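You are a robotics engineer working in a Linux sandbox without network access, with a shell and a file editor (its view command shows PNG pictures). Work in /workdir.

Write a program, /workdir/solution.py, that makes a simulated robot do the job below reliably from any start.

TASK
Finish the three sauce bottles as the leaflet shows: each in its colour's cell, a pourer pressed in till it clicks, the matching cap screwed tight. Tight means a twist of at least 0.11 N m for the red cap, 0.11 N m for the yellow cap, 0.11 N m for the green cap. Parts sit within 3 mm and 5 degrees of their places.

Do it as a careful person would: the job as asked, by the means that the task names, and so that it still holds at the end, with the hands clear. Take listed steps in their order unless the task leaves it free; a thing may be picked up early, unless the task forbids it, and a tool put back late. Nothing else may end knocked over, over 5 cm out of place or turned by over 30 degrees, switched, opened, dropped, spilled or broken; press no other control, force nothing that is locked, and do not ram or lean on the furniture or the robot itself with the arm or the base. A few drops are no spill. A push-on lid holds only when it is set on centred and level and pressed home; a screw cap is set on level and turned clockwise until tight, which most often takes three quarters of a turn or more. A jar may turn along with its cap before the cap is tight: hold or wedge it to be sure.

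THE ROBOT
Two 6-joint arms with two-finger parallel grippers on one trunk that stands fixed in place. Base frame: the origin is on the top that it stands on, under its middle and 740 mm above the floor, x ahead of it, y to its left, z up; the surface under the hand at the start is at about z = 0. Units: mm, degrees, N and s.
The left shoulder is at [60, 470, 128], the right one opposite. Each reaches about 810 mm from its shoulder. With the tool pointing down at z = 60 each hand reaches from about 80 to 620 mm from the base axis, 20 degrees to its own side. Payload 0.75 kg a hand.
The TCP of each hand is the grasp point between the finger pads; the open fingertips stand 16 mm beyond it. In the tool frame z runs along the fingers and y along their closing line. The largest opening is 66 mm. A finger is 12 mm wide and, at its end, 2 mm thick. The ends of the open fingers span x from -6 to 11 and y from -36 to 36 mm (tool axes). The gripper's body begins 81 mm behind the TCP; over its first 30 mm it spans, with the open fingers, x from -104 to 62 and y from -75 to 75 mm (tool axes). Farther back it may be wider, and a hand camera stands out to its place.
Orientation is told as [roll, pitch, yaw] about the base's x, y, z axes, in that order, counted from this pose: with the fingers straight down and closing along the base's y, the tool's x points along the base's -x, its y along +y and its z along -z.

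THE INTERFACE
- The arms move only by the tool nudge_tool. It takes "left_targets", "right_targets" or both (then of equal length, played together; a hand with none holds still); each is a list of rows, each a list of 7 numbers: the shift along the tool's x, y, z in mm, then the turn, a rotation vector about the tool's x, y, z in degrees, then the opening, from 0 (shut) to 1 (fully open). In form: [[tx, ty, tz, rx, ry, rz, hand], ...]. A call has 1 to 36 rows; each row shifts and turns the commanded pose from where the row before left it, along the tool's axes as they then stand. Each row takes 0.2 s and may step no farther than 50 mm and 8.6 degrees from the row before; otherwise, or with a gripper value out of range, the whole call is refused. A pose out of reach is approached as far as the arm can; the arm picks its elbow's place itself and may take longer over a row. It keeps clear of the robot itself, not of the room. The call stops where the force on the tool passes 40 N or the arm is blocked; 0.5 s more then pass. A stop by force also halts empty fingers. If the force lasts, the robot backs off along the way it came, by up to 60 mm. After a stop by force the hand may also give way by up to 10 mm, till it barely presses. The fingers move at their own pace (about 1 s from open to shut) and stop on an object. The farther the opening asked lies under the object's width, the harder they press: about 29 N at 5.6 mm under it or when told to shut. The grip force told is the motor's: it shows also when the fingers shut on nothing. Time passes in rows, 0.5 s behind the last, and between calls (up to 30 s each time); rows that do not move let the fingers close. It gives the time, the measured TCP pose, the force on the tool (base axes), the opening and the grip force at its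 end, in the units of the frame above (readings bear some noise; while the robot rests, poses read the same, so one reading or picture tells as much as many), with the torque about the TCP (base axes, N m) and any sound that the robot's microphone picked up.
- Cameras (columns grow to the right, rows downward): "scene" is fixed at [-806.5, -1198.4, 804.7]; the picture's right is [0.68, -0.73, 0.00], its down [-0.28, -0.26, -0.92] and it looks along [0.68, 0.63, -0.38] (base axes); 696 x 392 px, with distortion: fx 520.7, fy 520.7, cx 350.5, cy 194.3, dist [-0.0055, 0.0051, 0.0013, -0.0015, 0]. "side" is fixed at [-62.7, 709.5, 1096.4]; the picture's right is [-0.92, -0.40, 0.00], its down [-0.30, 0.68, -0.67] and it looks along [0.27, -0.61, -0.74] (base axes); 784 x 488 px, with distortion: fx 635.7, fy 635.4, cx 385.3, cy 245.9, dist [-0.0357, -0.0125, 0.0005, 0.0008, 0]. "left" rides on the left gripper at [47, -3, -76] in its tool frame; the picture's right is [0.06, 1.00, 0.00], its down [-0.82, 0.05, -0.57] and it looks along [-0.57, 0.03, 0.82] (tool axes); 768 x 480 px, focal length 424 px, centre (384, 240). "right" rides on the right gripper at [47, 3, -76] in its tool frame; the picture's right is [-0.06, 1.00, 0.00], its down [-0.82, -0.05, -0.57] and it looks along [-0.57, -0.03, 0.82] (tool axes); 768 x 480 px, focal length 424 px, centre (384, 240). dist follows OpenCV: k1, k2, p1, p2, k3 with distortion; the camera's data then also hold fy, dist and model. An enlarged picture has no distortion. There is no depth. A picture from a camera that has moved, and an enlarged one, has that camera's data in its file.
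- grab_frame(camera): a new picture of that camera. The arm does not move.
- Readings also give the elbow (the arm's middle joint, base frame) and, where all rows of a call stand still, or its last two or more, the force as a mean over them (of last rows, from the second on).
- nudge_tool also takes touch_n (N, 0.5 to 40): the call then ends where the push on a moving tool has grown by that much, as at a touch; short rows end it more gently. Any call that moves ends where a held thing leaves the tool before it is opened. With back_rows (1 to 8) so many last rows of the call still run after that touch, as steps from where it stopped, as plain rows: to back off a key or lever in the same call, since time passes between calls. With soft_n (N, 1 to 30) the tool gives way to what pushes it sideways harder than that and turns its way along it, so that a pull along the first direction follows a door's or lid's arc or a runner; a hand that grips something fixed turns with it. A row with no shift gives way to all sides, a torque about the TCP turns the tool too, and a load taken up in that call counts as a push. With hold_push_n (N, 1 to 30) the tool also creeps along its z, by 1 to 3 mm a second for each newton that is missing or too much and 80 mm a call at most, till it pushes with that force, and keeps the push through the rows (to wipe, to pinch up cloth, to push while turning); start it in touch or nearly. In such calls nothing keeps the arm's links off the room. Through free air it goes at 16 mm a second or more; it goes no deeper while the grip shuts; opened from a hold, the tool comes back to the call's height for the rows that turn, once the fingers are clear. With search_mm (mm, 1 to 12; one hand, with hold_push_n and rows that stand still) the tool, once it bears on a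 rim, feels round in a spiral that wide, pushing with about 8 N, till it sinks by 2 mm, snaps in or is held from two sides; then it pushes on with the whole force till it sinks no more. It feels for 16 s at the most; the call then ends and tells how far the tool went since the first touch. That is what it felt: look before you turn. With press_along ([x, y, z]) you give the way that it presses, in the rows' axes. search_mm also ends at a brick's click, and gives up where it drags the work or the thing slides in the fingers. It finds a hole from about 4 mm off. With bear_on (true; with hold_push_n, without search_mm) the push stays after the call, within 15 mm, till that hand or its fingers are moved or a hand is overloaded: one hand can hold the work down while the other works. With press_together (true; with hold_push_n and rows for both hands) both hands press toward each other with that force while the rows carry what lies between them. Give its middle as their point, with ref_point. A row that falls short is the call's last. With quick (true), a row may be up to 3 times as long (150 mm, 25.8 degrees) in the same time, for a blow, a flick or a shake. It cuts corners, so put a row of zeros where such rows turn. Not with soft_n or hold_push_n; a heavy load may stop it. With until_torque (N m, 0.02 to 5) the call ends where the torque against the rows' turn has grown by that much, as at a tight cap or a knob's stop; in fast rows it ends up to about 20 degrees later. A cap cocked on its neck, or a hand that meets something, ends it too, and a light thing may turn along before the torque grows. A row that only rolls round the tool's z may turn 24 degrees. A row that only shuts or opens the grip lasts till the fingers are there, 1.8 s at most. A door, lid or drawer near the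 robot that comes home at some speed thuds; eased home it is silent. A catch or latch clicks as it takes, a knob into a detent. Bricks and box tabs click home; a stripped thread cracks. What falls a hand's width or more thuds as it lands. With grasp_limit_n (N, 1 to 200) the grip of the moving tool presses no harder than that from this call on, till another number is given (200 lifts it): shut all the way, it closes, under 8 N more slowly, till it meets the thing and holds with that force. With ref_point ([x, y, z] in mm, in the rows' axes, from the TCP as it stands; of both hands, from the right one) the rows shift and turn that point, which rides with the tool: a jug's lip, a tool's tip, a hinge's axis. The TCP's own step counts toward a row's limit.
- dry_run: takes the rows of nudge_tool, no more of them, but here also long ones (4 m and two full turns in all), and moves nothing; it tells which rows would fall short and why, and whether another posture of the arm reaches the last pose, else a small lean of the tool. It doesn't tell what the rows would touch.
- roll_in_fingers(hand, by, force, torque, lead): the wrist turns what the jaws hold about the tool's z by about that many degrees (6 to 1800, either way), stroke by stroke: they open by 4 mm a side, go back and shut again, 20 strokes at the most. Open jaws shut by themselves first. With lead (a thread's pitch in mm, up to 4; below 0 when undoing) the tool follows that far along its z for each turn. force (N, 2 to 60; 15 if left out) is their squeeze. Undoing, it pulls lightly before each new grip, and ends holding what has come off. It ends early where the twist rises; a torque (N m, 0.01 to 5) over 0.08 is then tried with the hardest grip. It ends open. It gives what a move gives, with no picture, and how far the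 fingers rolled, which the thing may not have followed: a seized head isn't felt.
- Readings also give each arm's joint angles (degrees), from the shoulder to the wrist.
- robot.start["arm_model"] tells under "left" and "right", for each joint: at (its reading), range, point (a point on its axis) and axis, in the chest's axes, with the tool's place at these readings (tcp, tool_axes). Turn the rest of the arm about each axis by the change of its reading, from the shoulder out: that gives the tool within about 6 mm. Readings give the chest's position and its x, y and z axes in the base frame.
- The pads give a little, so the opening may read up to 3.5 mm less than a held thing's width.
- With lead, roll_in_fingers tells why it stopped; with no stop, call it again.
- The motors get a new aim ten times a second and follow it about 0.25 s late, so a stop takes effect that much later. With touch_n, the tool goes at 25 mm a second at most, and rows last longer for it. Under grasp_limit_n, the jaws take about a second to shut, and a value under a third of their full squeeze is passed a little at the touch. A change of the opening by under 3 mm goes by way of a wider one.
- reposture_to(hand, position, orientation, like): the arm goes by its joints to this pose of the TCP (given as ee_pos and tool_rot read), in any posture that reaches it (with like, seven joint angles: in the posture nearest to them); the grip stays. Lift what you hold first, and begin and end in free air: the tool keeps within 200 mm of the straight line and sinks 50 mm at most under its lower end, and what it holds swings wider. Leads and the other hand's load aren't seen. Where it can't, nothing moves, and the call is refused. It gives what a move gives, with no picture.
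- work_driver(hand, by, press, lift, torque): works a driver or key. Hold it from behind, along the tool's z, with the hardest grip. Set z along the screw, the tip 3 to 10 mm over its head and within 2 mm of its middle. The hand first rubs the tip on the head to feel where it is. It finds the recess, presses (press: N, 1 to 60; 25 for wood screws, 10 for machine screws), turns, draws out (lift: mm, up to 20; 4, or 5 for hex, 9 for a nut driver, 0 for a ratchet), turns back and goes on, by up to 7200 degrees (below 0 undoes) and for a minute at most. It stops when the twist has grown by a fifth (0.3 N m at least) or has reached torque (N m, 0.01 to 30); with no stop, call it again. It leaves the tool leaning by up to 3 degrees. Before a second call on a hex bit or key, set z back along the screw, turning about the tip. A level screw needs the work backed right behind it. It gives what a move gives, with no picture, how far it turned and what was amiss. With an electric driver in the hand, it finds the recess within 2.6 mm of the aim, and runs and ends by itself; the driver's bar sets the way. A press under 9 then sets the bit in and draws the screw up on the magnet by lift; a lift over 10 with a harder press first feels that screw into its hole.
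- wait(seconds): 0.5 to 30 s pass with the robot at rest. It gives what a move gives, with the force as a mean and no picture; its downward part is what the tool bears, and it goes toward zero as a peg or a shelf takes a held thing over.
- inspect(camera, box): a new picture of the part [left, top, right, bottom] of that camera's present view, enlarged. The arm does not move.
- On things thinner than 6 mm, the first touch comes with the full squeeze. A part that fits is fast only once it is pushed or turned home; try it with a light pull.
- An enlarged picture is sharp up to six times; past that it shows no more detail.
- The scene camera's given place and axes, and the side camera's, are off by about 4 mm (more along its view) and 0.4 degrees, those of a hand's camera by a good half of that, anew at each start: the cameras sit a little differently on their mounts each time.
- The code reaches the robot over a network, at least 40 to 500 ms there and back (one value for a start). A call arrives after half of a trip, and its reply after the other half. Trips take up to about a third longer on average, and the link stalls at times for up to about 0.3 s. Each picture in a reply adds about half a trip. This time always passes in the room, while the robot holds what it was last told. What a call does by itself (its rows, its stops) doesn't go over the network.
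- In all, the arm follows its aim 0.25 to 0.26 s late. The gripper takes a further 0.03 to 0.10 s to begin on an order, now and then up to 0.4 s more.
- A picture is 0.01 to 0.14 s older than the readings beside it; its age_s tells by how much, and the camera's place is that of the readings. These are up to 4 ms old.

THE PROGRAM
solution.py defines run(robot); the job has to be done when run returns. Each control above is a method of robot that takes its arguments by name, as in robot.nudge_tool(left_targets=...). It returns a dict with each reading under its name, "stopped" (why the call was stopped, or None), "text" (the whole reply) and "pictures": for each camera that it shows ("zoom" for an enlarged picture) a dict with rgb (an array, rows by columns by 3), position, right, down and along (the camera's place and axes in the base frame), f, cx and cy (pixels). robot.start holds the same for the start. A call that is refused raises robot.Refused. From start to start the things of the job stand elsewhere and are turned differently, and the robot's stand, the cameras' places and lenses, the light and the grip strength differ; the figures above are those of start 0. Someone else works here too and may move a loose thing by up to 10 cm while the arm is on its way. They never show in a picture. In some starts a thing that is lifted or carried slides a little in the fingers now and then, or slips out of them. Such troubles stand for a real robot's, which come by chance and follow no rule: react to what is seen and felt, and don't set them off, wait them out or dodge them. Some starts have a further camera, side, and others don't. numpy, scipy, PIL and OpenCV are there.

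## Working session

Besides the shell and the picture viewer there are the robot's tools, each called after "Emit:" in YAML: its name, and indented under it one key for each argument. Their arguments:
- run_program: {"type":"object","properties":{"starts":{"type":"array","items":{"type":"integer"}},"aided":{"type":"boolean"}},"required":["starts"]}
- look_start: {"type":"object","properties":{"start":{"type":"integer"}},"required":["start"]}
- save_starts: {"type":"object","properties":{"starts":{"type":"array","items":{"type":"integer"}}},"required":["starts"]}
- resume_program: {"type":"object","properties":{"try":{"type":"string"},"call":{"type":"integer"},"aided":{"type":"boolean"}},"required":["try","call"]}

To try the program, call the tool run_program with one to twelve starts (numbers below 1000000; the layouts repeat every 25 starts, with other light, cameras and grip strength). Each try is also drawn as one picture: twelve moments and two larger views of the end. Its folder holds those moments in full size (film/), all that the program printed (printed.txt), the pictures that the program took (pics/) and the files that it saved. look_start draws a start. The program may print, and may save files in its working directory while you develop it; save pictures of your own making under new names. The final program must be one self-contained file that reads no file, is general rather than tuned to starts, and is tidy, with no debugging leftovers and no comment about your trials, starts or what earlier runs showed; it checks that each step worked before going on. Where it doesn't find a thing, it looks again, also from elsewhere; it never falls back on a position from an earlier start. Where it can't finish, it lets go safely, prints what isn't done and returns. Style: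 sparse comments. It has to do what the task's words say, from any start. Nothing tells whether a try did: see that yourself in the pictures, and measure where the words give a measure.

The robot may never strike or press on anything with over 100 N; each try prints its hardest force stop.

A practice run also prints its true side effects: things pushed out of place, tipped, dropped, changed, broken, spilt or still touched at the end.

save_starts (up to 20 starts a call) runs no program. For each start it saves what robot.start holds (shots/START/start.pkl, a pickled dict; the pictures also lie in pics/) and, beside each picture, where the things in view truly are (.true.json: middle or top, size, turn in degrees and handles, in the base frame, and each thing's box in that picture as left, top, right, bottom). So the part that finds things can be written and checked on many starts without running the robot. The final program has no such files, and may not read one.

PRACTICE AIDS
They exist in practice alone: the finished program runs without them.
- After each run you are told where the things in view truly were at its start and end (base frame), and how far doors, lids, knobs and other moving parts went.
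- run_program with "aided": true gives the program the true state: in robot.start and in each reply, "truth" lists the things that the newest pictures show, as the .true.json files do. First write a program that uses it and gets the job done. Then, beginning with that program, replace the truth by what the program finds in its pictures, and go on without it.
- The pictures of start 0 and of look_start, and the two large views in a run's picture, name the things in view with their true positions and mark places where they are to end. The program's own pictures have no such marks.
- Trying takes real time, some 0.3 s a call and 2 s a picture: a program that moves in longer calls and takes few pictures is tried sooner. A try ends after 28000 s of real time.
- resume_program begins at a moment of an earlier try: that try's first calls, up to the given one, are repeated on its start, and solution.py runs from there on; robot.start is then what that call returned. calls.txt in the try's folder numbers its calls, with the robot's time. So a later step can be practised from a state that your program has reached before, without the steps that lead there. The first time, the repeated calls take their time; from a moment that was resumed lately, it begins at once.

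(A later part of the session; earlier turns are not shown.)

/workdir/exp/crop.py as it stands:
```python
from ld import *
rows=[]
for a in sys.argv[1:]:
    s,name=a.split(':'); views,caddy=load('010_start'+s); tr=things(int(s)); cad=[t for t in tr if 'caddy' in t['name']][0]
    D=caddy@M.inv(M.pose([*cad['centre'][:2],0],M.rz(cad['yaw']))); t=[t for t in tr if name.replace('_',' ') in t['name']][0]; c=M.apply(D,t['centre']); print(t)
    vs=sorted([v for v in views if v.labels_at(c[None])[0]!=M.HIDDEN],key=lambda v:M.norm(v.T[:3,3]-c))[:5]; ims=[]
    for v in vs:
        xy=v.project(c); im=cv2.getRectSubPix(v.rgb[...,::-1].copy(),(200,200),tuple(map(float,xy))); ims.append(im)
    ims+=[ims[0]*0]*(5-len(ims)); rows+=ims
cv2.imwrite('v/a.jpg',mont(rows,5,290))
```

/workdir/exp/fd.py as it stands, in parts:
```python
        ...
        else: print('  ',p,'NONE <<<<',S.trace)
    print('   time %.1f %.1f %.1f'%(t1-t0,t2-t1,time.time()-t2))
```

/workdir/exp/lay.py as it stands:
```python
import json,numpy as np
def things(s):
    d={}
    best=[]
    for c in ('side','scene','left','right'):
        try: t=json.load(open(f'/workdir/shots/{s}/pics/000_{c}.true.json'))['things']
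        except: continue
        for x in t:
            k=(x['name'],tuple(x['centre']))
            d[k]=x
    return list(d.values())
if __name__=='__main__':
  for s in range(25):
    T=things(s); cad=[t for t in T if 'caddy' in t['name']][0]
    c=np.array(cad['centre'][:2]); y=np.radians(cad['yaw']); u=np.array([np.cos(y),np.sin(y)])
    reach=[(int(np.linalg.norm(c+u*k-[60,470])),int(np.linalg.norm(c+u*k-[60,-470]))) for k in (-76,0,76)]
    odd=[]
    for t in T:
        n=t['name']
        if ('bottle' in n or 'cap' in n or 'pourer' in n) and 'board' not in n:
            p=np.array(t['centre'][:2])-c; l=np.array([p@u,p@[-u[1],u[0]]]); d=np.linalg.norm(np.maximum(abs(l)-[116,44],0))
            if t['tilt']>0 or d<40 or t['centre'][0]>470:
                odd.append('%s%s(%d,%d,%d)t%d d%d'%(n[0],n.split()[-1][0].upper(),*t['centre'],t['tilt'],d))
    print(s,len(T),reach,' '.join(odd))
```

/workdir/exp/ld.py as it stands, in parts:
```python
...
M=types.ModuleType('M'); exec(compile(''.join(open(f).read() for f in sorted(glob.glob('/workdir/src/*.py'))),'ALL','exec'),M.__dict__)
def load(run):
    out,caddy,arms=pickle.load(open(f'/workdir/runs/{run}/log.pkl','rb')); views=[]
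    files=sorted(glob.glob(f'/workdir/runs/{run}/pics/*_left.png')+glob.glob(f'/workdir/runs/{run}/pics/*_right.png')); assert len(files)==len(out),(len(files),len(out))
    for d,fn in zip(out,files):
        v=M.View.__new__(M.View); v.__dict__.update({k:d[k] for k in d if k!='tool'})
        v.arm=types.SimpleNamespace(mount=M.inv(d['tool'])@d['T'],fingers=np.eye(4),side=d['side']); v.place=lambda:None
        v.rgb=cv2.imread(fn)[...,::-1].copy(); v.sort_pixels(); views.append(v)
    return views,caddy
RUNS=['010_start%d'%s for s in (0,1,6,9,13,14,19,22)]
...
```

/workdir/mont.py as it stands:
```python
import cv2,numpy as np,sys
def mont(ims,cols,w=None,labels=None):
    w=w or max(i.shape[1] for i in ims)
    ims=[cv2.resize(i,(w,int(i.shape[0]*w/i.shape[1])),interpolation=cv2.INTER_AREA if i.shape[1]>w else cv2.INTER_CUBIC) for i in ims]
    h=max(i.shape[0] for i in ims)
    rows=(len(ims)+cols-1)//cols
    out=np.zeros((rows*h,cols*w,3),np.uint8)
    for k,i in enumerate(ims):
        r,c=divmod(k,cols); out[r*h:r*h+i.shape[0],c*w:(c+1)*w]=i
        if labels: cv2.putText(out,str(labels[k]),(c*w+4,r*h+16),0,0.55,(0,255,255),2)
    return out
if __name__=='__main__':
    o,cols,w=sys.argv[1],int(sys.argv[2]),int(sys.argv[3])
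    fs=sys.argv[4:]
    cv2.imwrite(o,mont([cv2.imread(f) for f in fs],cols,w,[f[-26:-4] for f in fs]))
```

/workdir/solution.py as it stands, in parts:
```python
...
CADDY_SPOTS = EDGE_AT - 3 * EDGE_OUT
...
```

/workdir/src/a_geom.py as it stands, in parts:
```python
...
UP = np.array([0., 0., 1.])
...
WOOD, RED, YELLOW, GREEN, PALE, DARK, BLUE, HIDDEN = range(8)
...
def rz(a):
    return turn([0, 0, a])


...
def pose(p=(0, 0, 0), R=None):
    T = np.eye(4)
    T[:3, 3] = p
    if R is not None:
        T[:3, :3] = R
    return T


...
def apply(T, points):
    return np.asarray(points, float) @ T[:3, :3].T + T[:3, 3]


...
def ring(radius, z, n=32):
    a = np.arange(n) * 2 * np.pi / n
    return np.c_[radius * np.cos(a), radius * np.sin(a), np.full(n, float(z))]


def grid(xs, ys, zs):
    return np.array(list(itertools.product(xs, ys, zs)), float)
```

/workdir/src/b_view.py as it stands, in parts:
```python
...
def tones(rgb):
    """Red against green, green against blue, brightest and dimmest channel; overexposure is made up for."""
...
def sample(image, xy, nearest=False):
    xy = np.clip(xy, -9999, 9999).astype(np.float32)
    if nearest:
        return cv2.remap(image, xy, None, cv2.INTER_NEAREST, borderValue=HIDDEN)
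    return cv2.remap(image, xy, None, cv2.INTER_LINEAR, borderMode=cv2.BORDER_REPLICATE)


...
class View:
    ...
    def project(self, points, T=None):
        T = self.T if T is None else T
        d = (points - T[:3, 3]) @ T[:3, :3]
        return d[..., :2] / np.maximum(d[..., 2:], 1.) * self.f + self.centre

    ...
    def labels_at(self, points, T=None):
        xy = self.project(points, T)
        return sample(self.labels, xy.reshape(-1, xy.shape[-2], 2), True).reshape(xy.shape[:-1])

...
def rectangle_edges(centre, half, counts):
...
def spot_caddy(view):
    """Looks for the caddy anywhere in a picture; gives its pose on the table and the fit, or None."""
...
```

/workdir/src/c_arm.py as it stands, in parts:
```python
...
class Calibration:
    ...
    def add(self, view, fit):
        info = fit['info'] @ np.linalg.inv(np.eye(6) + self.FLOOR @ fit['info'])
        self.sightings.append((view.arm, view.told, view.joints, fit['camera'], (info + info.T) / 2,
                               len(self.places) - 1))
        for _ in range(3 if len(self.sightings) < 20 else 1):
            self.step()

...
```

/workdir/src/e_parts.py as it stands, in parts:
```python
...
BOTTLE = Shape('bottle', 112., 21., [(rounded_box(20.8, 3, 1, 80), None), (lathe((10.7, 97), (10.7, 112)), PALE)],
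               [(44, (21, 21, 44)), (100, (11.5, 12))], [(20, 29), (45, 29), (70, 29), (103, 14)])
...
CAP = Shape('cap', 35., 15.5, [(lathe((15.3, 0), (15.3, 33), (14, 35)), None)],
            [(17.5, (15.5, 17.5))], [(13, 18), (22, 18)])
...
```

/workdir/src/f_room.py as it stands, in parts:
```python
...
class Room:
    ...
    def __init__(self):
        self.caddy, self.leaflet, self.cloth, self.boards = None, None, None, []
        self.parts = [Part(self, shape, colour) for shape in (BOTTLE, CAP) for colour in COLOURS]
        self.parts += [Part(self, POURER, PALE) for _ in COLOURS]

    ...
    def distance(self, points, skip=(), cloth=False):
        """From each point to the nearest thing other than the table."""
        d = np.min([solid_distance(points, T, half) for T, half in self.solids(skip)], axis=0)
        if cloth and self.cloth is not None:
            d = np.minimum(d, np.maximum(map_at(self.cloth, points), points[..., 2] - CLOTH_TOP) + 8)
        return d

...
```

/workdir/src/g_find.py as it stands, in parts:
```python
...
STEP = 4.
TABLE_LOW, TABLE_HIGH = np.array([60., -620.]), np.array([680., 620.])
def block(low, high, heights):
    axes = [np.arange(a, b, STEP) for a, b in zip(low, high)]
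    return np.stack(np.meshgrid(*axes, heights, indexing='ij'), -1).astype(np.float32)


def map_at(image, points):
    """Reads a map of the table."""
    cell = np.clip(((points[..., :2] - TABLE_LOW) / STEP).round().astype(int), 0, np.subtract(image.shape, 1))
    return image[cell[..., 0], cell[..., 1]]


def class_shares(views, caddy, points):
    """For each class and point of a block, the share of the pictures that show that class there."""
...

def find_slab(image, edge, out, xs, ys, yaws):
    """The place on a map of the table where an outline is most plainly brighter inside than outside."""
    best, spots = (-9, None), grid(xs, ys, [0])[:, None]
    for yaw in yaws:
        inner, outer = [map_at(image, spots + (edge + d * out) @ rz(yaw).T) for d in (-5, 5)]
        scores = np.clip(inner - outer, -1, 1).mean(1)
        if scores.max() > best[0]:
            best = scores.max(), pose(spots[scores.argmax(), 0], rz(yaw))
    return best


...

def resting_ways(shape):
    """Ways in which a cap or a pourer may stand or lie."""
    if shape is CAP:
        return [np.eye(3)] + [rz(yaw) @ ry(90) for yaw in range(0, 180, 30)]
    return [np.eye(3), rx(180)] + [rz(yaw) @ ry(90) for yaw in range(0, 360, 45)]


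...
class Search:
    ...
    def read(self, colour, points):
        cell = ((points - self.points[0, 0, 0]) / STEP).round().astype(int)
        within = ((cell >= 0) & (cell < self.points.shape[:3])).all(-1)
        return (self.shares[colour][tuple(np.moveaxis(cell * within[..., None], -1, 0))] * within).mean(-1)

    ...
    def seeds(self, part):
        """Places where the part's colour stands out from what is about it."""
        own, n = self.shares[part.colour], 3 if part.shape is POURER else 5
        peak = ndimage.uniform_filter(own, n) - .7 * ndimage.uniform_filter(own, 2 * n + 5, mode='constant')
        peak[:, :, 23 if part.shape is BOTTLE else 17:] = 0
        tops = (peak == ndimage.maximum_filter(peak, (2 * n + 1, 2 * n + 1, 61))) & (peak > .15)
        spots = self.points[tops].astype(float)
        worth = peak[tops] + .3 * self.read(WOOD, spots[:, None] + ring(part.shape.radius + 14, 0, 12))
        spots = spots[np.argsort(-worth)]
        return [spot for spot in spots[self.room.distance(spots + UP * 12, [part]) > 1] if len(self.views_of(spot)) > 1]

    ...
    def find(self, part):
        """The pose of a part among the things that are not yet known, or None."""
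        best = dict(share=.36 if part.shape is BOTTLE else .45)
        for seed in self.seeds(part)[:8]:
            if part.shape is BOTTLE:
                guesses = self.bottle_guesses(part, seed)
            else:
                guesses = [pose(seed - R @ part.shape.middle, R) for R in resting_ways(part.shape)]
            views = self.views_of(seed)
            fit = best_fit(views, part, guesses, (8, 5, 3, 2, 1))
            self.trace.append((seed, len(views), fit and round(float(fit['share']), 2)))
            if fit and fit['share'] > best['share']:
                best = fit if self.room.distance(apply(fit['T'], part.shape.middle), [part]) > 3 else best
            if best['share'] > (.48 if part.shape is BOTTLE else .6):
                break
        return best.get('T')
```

```bash
cd /workdir; python3 - <<'E'
s=open('src/g_find.py').read()
a=s.index("def find_slab"); b=s.index("def probes") if "def probes" in s else s.index("def resting_ways")
s=s[:a]+'''def find_slab(image, edge, out, allowed):
    """The place on a map of the table where an outline is most plainly brighter inside than outside."""
    best = -9, None
    for yaw in np.arange(-35, 35, 1.):
        kernel = np.zeros((121, 121), np.float32)
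        for d in (-6, -3, 3, 6):
            cells = ((edge + d * out) @ rz(yaw).T / STEP).round().astype(int) + 60
            np.add.at(kernel, (cells[:, 0], cells[:, 1]), -np.sign(d) / (2 * len(edge)))
        scores = cv2.filter2D(image.astype(np.float32), -1, kernel, borderType=cv2.BORDER_REPLICATE) * allowed
        if scores.max() > best[0]:
            at = TABLE_LOW + STEP * np.array(np.unravel_index(scores.argmax(), scores.shape))
            best = scores.max(), pose([*at, 0], rz(yaw))
    return best


def map_table(room, views):
    """Finds the leaflet, the two boards, the cloths and the bare table."""
    points = block(TABLE_LOW, TABLE_HIGH, [3.])
    shares, points = class_shares(views, room.caddy, points)[..., 0], points[:, :, 0]
    edge, out = rectangle_edges((30, 0, 0), (30, 210), (4, 40))
    front = out[:, 0] < .5
    score, T = find_slab(shares[PALE], edge[front], out[front], points[..., 0] > 400)
    room.leaflet = T if score > .45 else None
    levels = []
    for view in views:
        xy = view.project(points + UP * 5)
        wood, level = sample(view.labels, xy, True) == WOOD, np.log(sample(view.rgb, xy)[..., 1] + 10.)
        if wood.sum() > 500:
            levels.append(np.ma.array(level - np.median(level[wood]), mask=~wood))
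    level = np.ma.median(np.ma.array(levels), axis=0).filled(0)
    room.boards = []
    for half, side in (((120, 50), 1), ((110, 75), -1)):
        score, T = find_slab(np.clip(level / .25, -.3, 1), *rectangle_edges((0, 0, 0), half, (30, 15)),
                             side * points[..., 1] > 0)
        if score > .4:
            room.boards.append((T, (*half, 10)))
        if score > .4 and side < 0:
            rings = min((apply(T, grid([-77, 0, 77], [y], [0])) for y in (-37, 37)),
                        key=lambda at: map_at(level, at[:, None] + ring(9, 0, 8)).mean())
            room.boards += [(pose(at), (14, 20)) for at in rings]
    covered = (shares[WOOD] < .3) & (shares.sum(0) > .3) & (room.distance(points + UP * 15) > 12)
    room.cloth = ndimage.distance_transform_edt(~ndimage.binary_opening(covered, np.ones((7, 7)))) * STEP
    room.seen = shares.sum(0) > .7


'''+s[b:]
s=s.replace("worth = peak[tops] + .3 * self.read(WOOD, spots[:, None] + ring(part.shape.radius + 14, 0, 12))","worth = peak[tops] + .7 * self.read(WOOD, spots[:, None] * [1, 1, 0] + ring(2 * part.shape.radius + 8, 6, 12))")
s=s.replace("for seed in self.seeds(part)[:8]:","for seed in self.seeds(part)[:10]:")
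open('src/g_find.py','w').write(s)
s=open('src/f_room.py').read()
s=s.replace("for shape in (BOTTLE, CAP) for","for shape in (CAP, BOTTLE) for")
open('src/f_room.py','w').write(s)
s=open('exp/fd.py').read()
s=s.replace("    print('   time","    M.map_table(room,views); cv2.imwrite('v/cloth%d.png'%s,(np.clip(room.cloth*4,0,255)*room.seen).astype(np.uint8)[::-1,::-1])\n    print('   time")
open('exp/fd.py','w').write(s)
E
OMP_NUM_THREADS=1 python3 exp/fd.py 0 6 14 9 > v/o1.txt 2>&1 & OMP_NUM_THREADS=1 python3 exp/fd.py 1 13 19 22 > v/o2.txt 2>&1; wait; cat v/o1.txt v/o2.txt | grep -E "<<<|time|Err|leaflet|, .*\]  *$" | sed 's/array//g'| cut -c1-200; python3 mont.py v/a.png 4 380 v/cloth*.png
```

```text
010_start0 leaflet (([516., -32.]), 0) [(([320., 208.]), 1), (([ 336., -288.]), 0), (([ 259., -251.]), 0)]
   red bottle [-0.75 -0.01  0.51] tilt 0 +0 [0.1, 0.13, 0.12, 0.06, 0.63] 
   green bottle [-1.36 -0.1  -1.43] tilt 90 +0 [0.35, 0.52] 
   time 3.2 4.0 21.0
010_start6 leaflet (([496., 136.]), -1) [(([316., 372.]), -1), (([ 336., -140.]), -1), (([ 259.66, -101.66]), 0)]
   white pourer [-0.13 -0.16  0.75] tilt 0 +1 [0.68, 0.69] 
   time 2.8 3.3 16.0
010_start14 leaflet (([500.,  60.]), -2) [(([344., 260.]), -1), (([ 348., -216.]), 17), (([ 263.55, -203.13]), 0)]
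   red bottle [ 0.44  0.01 -0.65] tilt 48 +0 [0.15, 0.67] 
   time 2.7 3.1 17.4
010_start9 leaflet (([500.,   4.]), -3) [(([336., 260.]), 1), (([ 336., -244.]), 0), (([ 259., -207.]), 0)]
   red bottle [0.48 0.52 0.62] tilt 0 +0 [0.12, 0.61] 
   time 3.4 4.0 19.7
010_start1 leaflet (([500., 104.]), 3) [(([444., 412.]), -1), (([ 340., -144.]), 0), (([ 263., -107.]), 0)]
   time 3.5 3.7 14.6
010_start13 leaflet (([508., -60.]), -2) [(([344., 208.]), 1), (([ 364., -288.]), -6), (([ 291.29, -243.15]), 0)]
   red bottle [0.93 0.26 0.68] tilt 0 +0 [0.12, 0.1, 0.67] 
   white pourer [-1.79 -0.51  1.27] tilt 0 +5 [0.73, 0.76] 
   time 2.5 3.4 18.6
010_start19 leaflet (([ 504., -116.]), 0) [(([332., 164.]), -1), (([ 328., -340.]), -1), (([ 251.66, -301.66]), 0)]
   red bottle [ 0.46  0.06 -0.02] tilt 0 +0 [0.05, 0.09, 0.05, 0.06, 0.48] 
   yellow bottle [ 2.55  1.43 -3.92] tilt 90 +0 [0.23, 0.39, 0.15, 0.31, 0.04, 0.05, 0.06] 
   green bottle NONE <<<< [(([348., 220.,  70.]), 6, 0.12), (([ 424., -192.,   90.]), 6, 0.03), (([ 320., -168.,   74.]), 6, 0.03), (([372., 284.,  38.]), 6, 0.08), (([384., 328.,   2.]), 6, 0.02), ((
   time 2.4 2.7 37.6
010_start22 leaflet (([472.,  -8.]), 0) [(([340., 312.]), -2), (([ 340., -240.]), 1), (([ 262.37, -204.35]), 0)]
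   time 3.3 3.8 14.7
```

View /workdir/v/a.png

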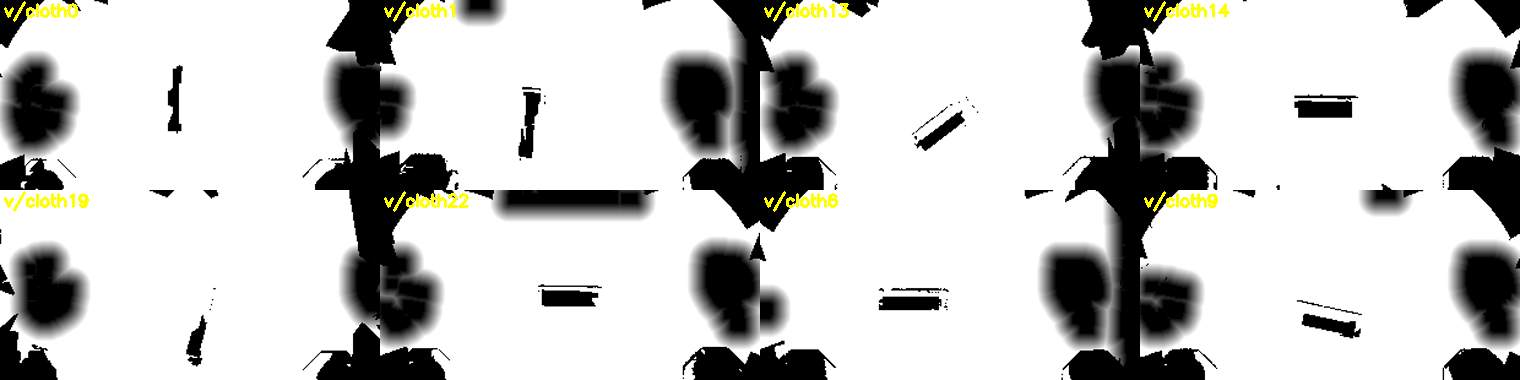

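```bash
cd /workdir; sed -i 's/(200,200)/(90,90)/' exp/crop.py; python3 exp/crop.py 1:green_cap 13:red_cap 22:yellow_cap >/dev/null; cat > exp/sp.py <<'E'
from ld import *
views,caddy=load('010_start19')
print([(v.side[0],(lambda f:f and f[1]['marks'])(M.spot_caddy(v)),int((v.labels_at(M.apply(caddy,M.CADDY_SPOTS[M.EDGE_CLASS!=M.PALE]))!=M.HIDDEN).sum())) for v in views])
vs=[v for v in views if v.side=='left'][4:8]
pal=np.array([(60,110,170),(0,0,255),(0,255,255),(0,200,0),(255,255,255),(40,40,40),(255,0,0),(0,0,0)],np.uint8)
cv2.imwrite('v/b.jpg',mont([v.rgb[...,::-1] for v in vs]+[pal[v.labels] for v in vs],4,384))
E
python3 exp/sp.py; python3 -c "
import cv2,numpy as np
a,b=cv2.imread('v/a.jpg'),cv2.imread('v/b.jpg'); a=cv2.resize(a,None,fx=.7,fy=.7); o=np.zeros((a.shape[0]+b.shape[0],b.shape[1],3),np.uint8); o[:a.shape[0],:a.shape[1]]=a; o[a.shape[0]:]=b; cv2.imwrite('v/a.jpg',o)"
```

```text
[('l', None, 0), ('r', None, 24), ('l', None, 0), ('l', None, 0), ('l', None, 96), ('l', 64, 62), ('l', None, 24), ('l', None, 0), ('l', None, 48), ('l', None, 48), ('l', None, 144), ('r', None, 0), ('r', None, 144), ('r', None, 0), ('r', 66, 120), ('r', 97, 144), ('r', None, 72), ('r', None, 141), ('r', None, 48), ('r', 61, 144), ('r', None, 143), ('r', 67, 131), ('r', 130, 144), ('r', 90, 131), ('r', 125, 138)]
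```

View /workdir/v/a.jpg

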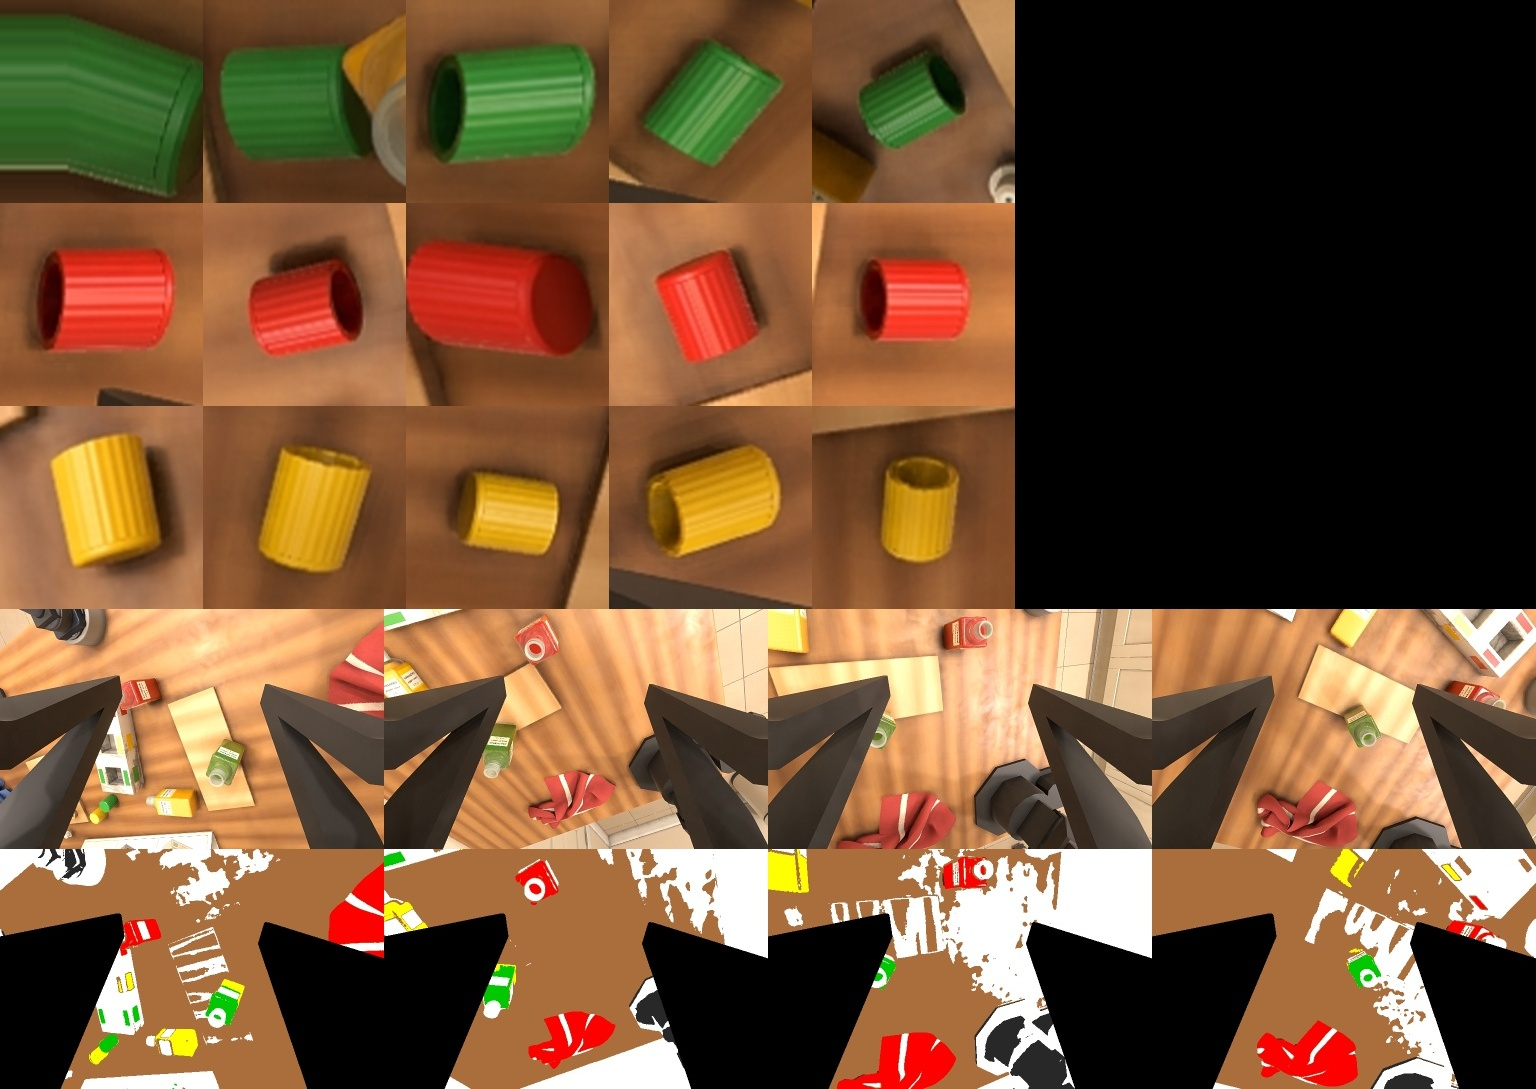

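```bash
cd /workdir; cat > exp/wt.py <<'E'
from ld import *
def tone(rgb):
    u,v,top,_=M.tones(cv2.resize(rgb,(96,60),interpolation=cv2.INTER_AREA).astype(np.float32)); m=(u>.15)&(v>.15)&(abs(u-v)<.3)&(top>90)
    return np.median(u[m]),np.median(v[m]),np.median(top[m])
for run in RUNS:
    views,caddy=load(run)
    for side in ('left','right'):
        t=np.array([tone(v.rgb) for v in views if v.side==side]); print(run,side,np.median(t,0),t[0],t.std(0))
import pickle
T=[]
for s in range(40):
    st=pickle.load(open(f'/workdir/shots/{s}/start.pkl','rb'))
    T+=[tone(st['pictures'][c]['rgb']) for c in ('left','right')]
T=np.array(T); print(np.percentile(T,[0,5,25,50,75,95,100],axis=0).T,np.percentile(T[:,0]+T[:,1],[0,5,25,50,75,95,100]),np.corrcoef(T.T))
E
python3 exp/wt.py
```

```text
010_start0 left [  0.42   0.45 211.  ] [  0.46   0.5  171.  ] [ 0.04  0.05 18.94]
010_start0 right [  0.39   0.45 223.  ] [  0.45   0.52 206.  ] [ 0.03  0.04 12.68]
010_start1 left [  0.4    0.46 137.  ] [  0.36   0.47 126.  ] [0.03 0.05 8.19]
010_start1 right [  0.39   0.45 143.  ] [  0.4    0.49 142.  ] [0.03 0.04 7.11]
010_start6 left [  0.38   0.48 139.  ] [  0.38   0.5  125.  ] [0.03 0.04 7.64]
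010_start6 right [  0.4    0.48 144.  ] [  0.43   0.52 125.  ] [ 0.04  0.05 10.14]
010_start9 left [  0.42   0.5  156.  ] [  0.45   0.52 133.  ] [0.02 0.04 9.86]
010_start9 right [  0.35   0.44 151.  ] [  0.41   0.52 138.  ] [ 0.03  0.05 10.34]
010_start13 left [  0.43   0.45 168.  ] [  0.44   0.48 147.  ] [ 0.03  0.05 11.06]
010_start13 right [  0.4    0.46 182.  ] [  0.44   0.5  172.  ] [0.02 0.04 8.62]
010_start14 left [  0.37   0.45 140.  ] [  0.39   0.48 116.  ] [ 0.03  0.04 12.83]
010_start14 right [  0.41   0.45 153.  ] [  0.36   0.45 160.5 ] [0.04 0.05 8.1 ]
010_start19 left [  0.36   0.42 225.  ] [  0.37   0.41 202.  ] [ 0.04  0.05 13.82]
010_start19 right [  0.38   0.45 191.  ] [  0.43   0.51 165.  ] [ 0.03  0.06 12.42]
010_start22 left [  0.37   0.44 178.  ] [  0.41   0.49 142.  ] [ 0.03  0.04 14.  ]
010_start22 right [  0.39   0.43 160.  ] [  0.38   0.46 143.  ] [ 0.03  0.04 12.34]
[[  0.25   0.34   0.38   0.41   0.43   0.45   0.46]
 [  0.26   0.41   0.46   0.48   0.5    0.52   0.57]
 [114.   119.   134.75 145.5  161.   173.   206.  ]] [0.51 0.78 0.85 0.89 0.92 0.97 1.02] [[1.   0.75 0.1 ]
 [0.75 1.   0.02]
 [0.1  0.02 1.  ]]
```

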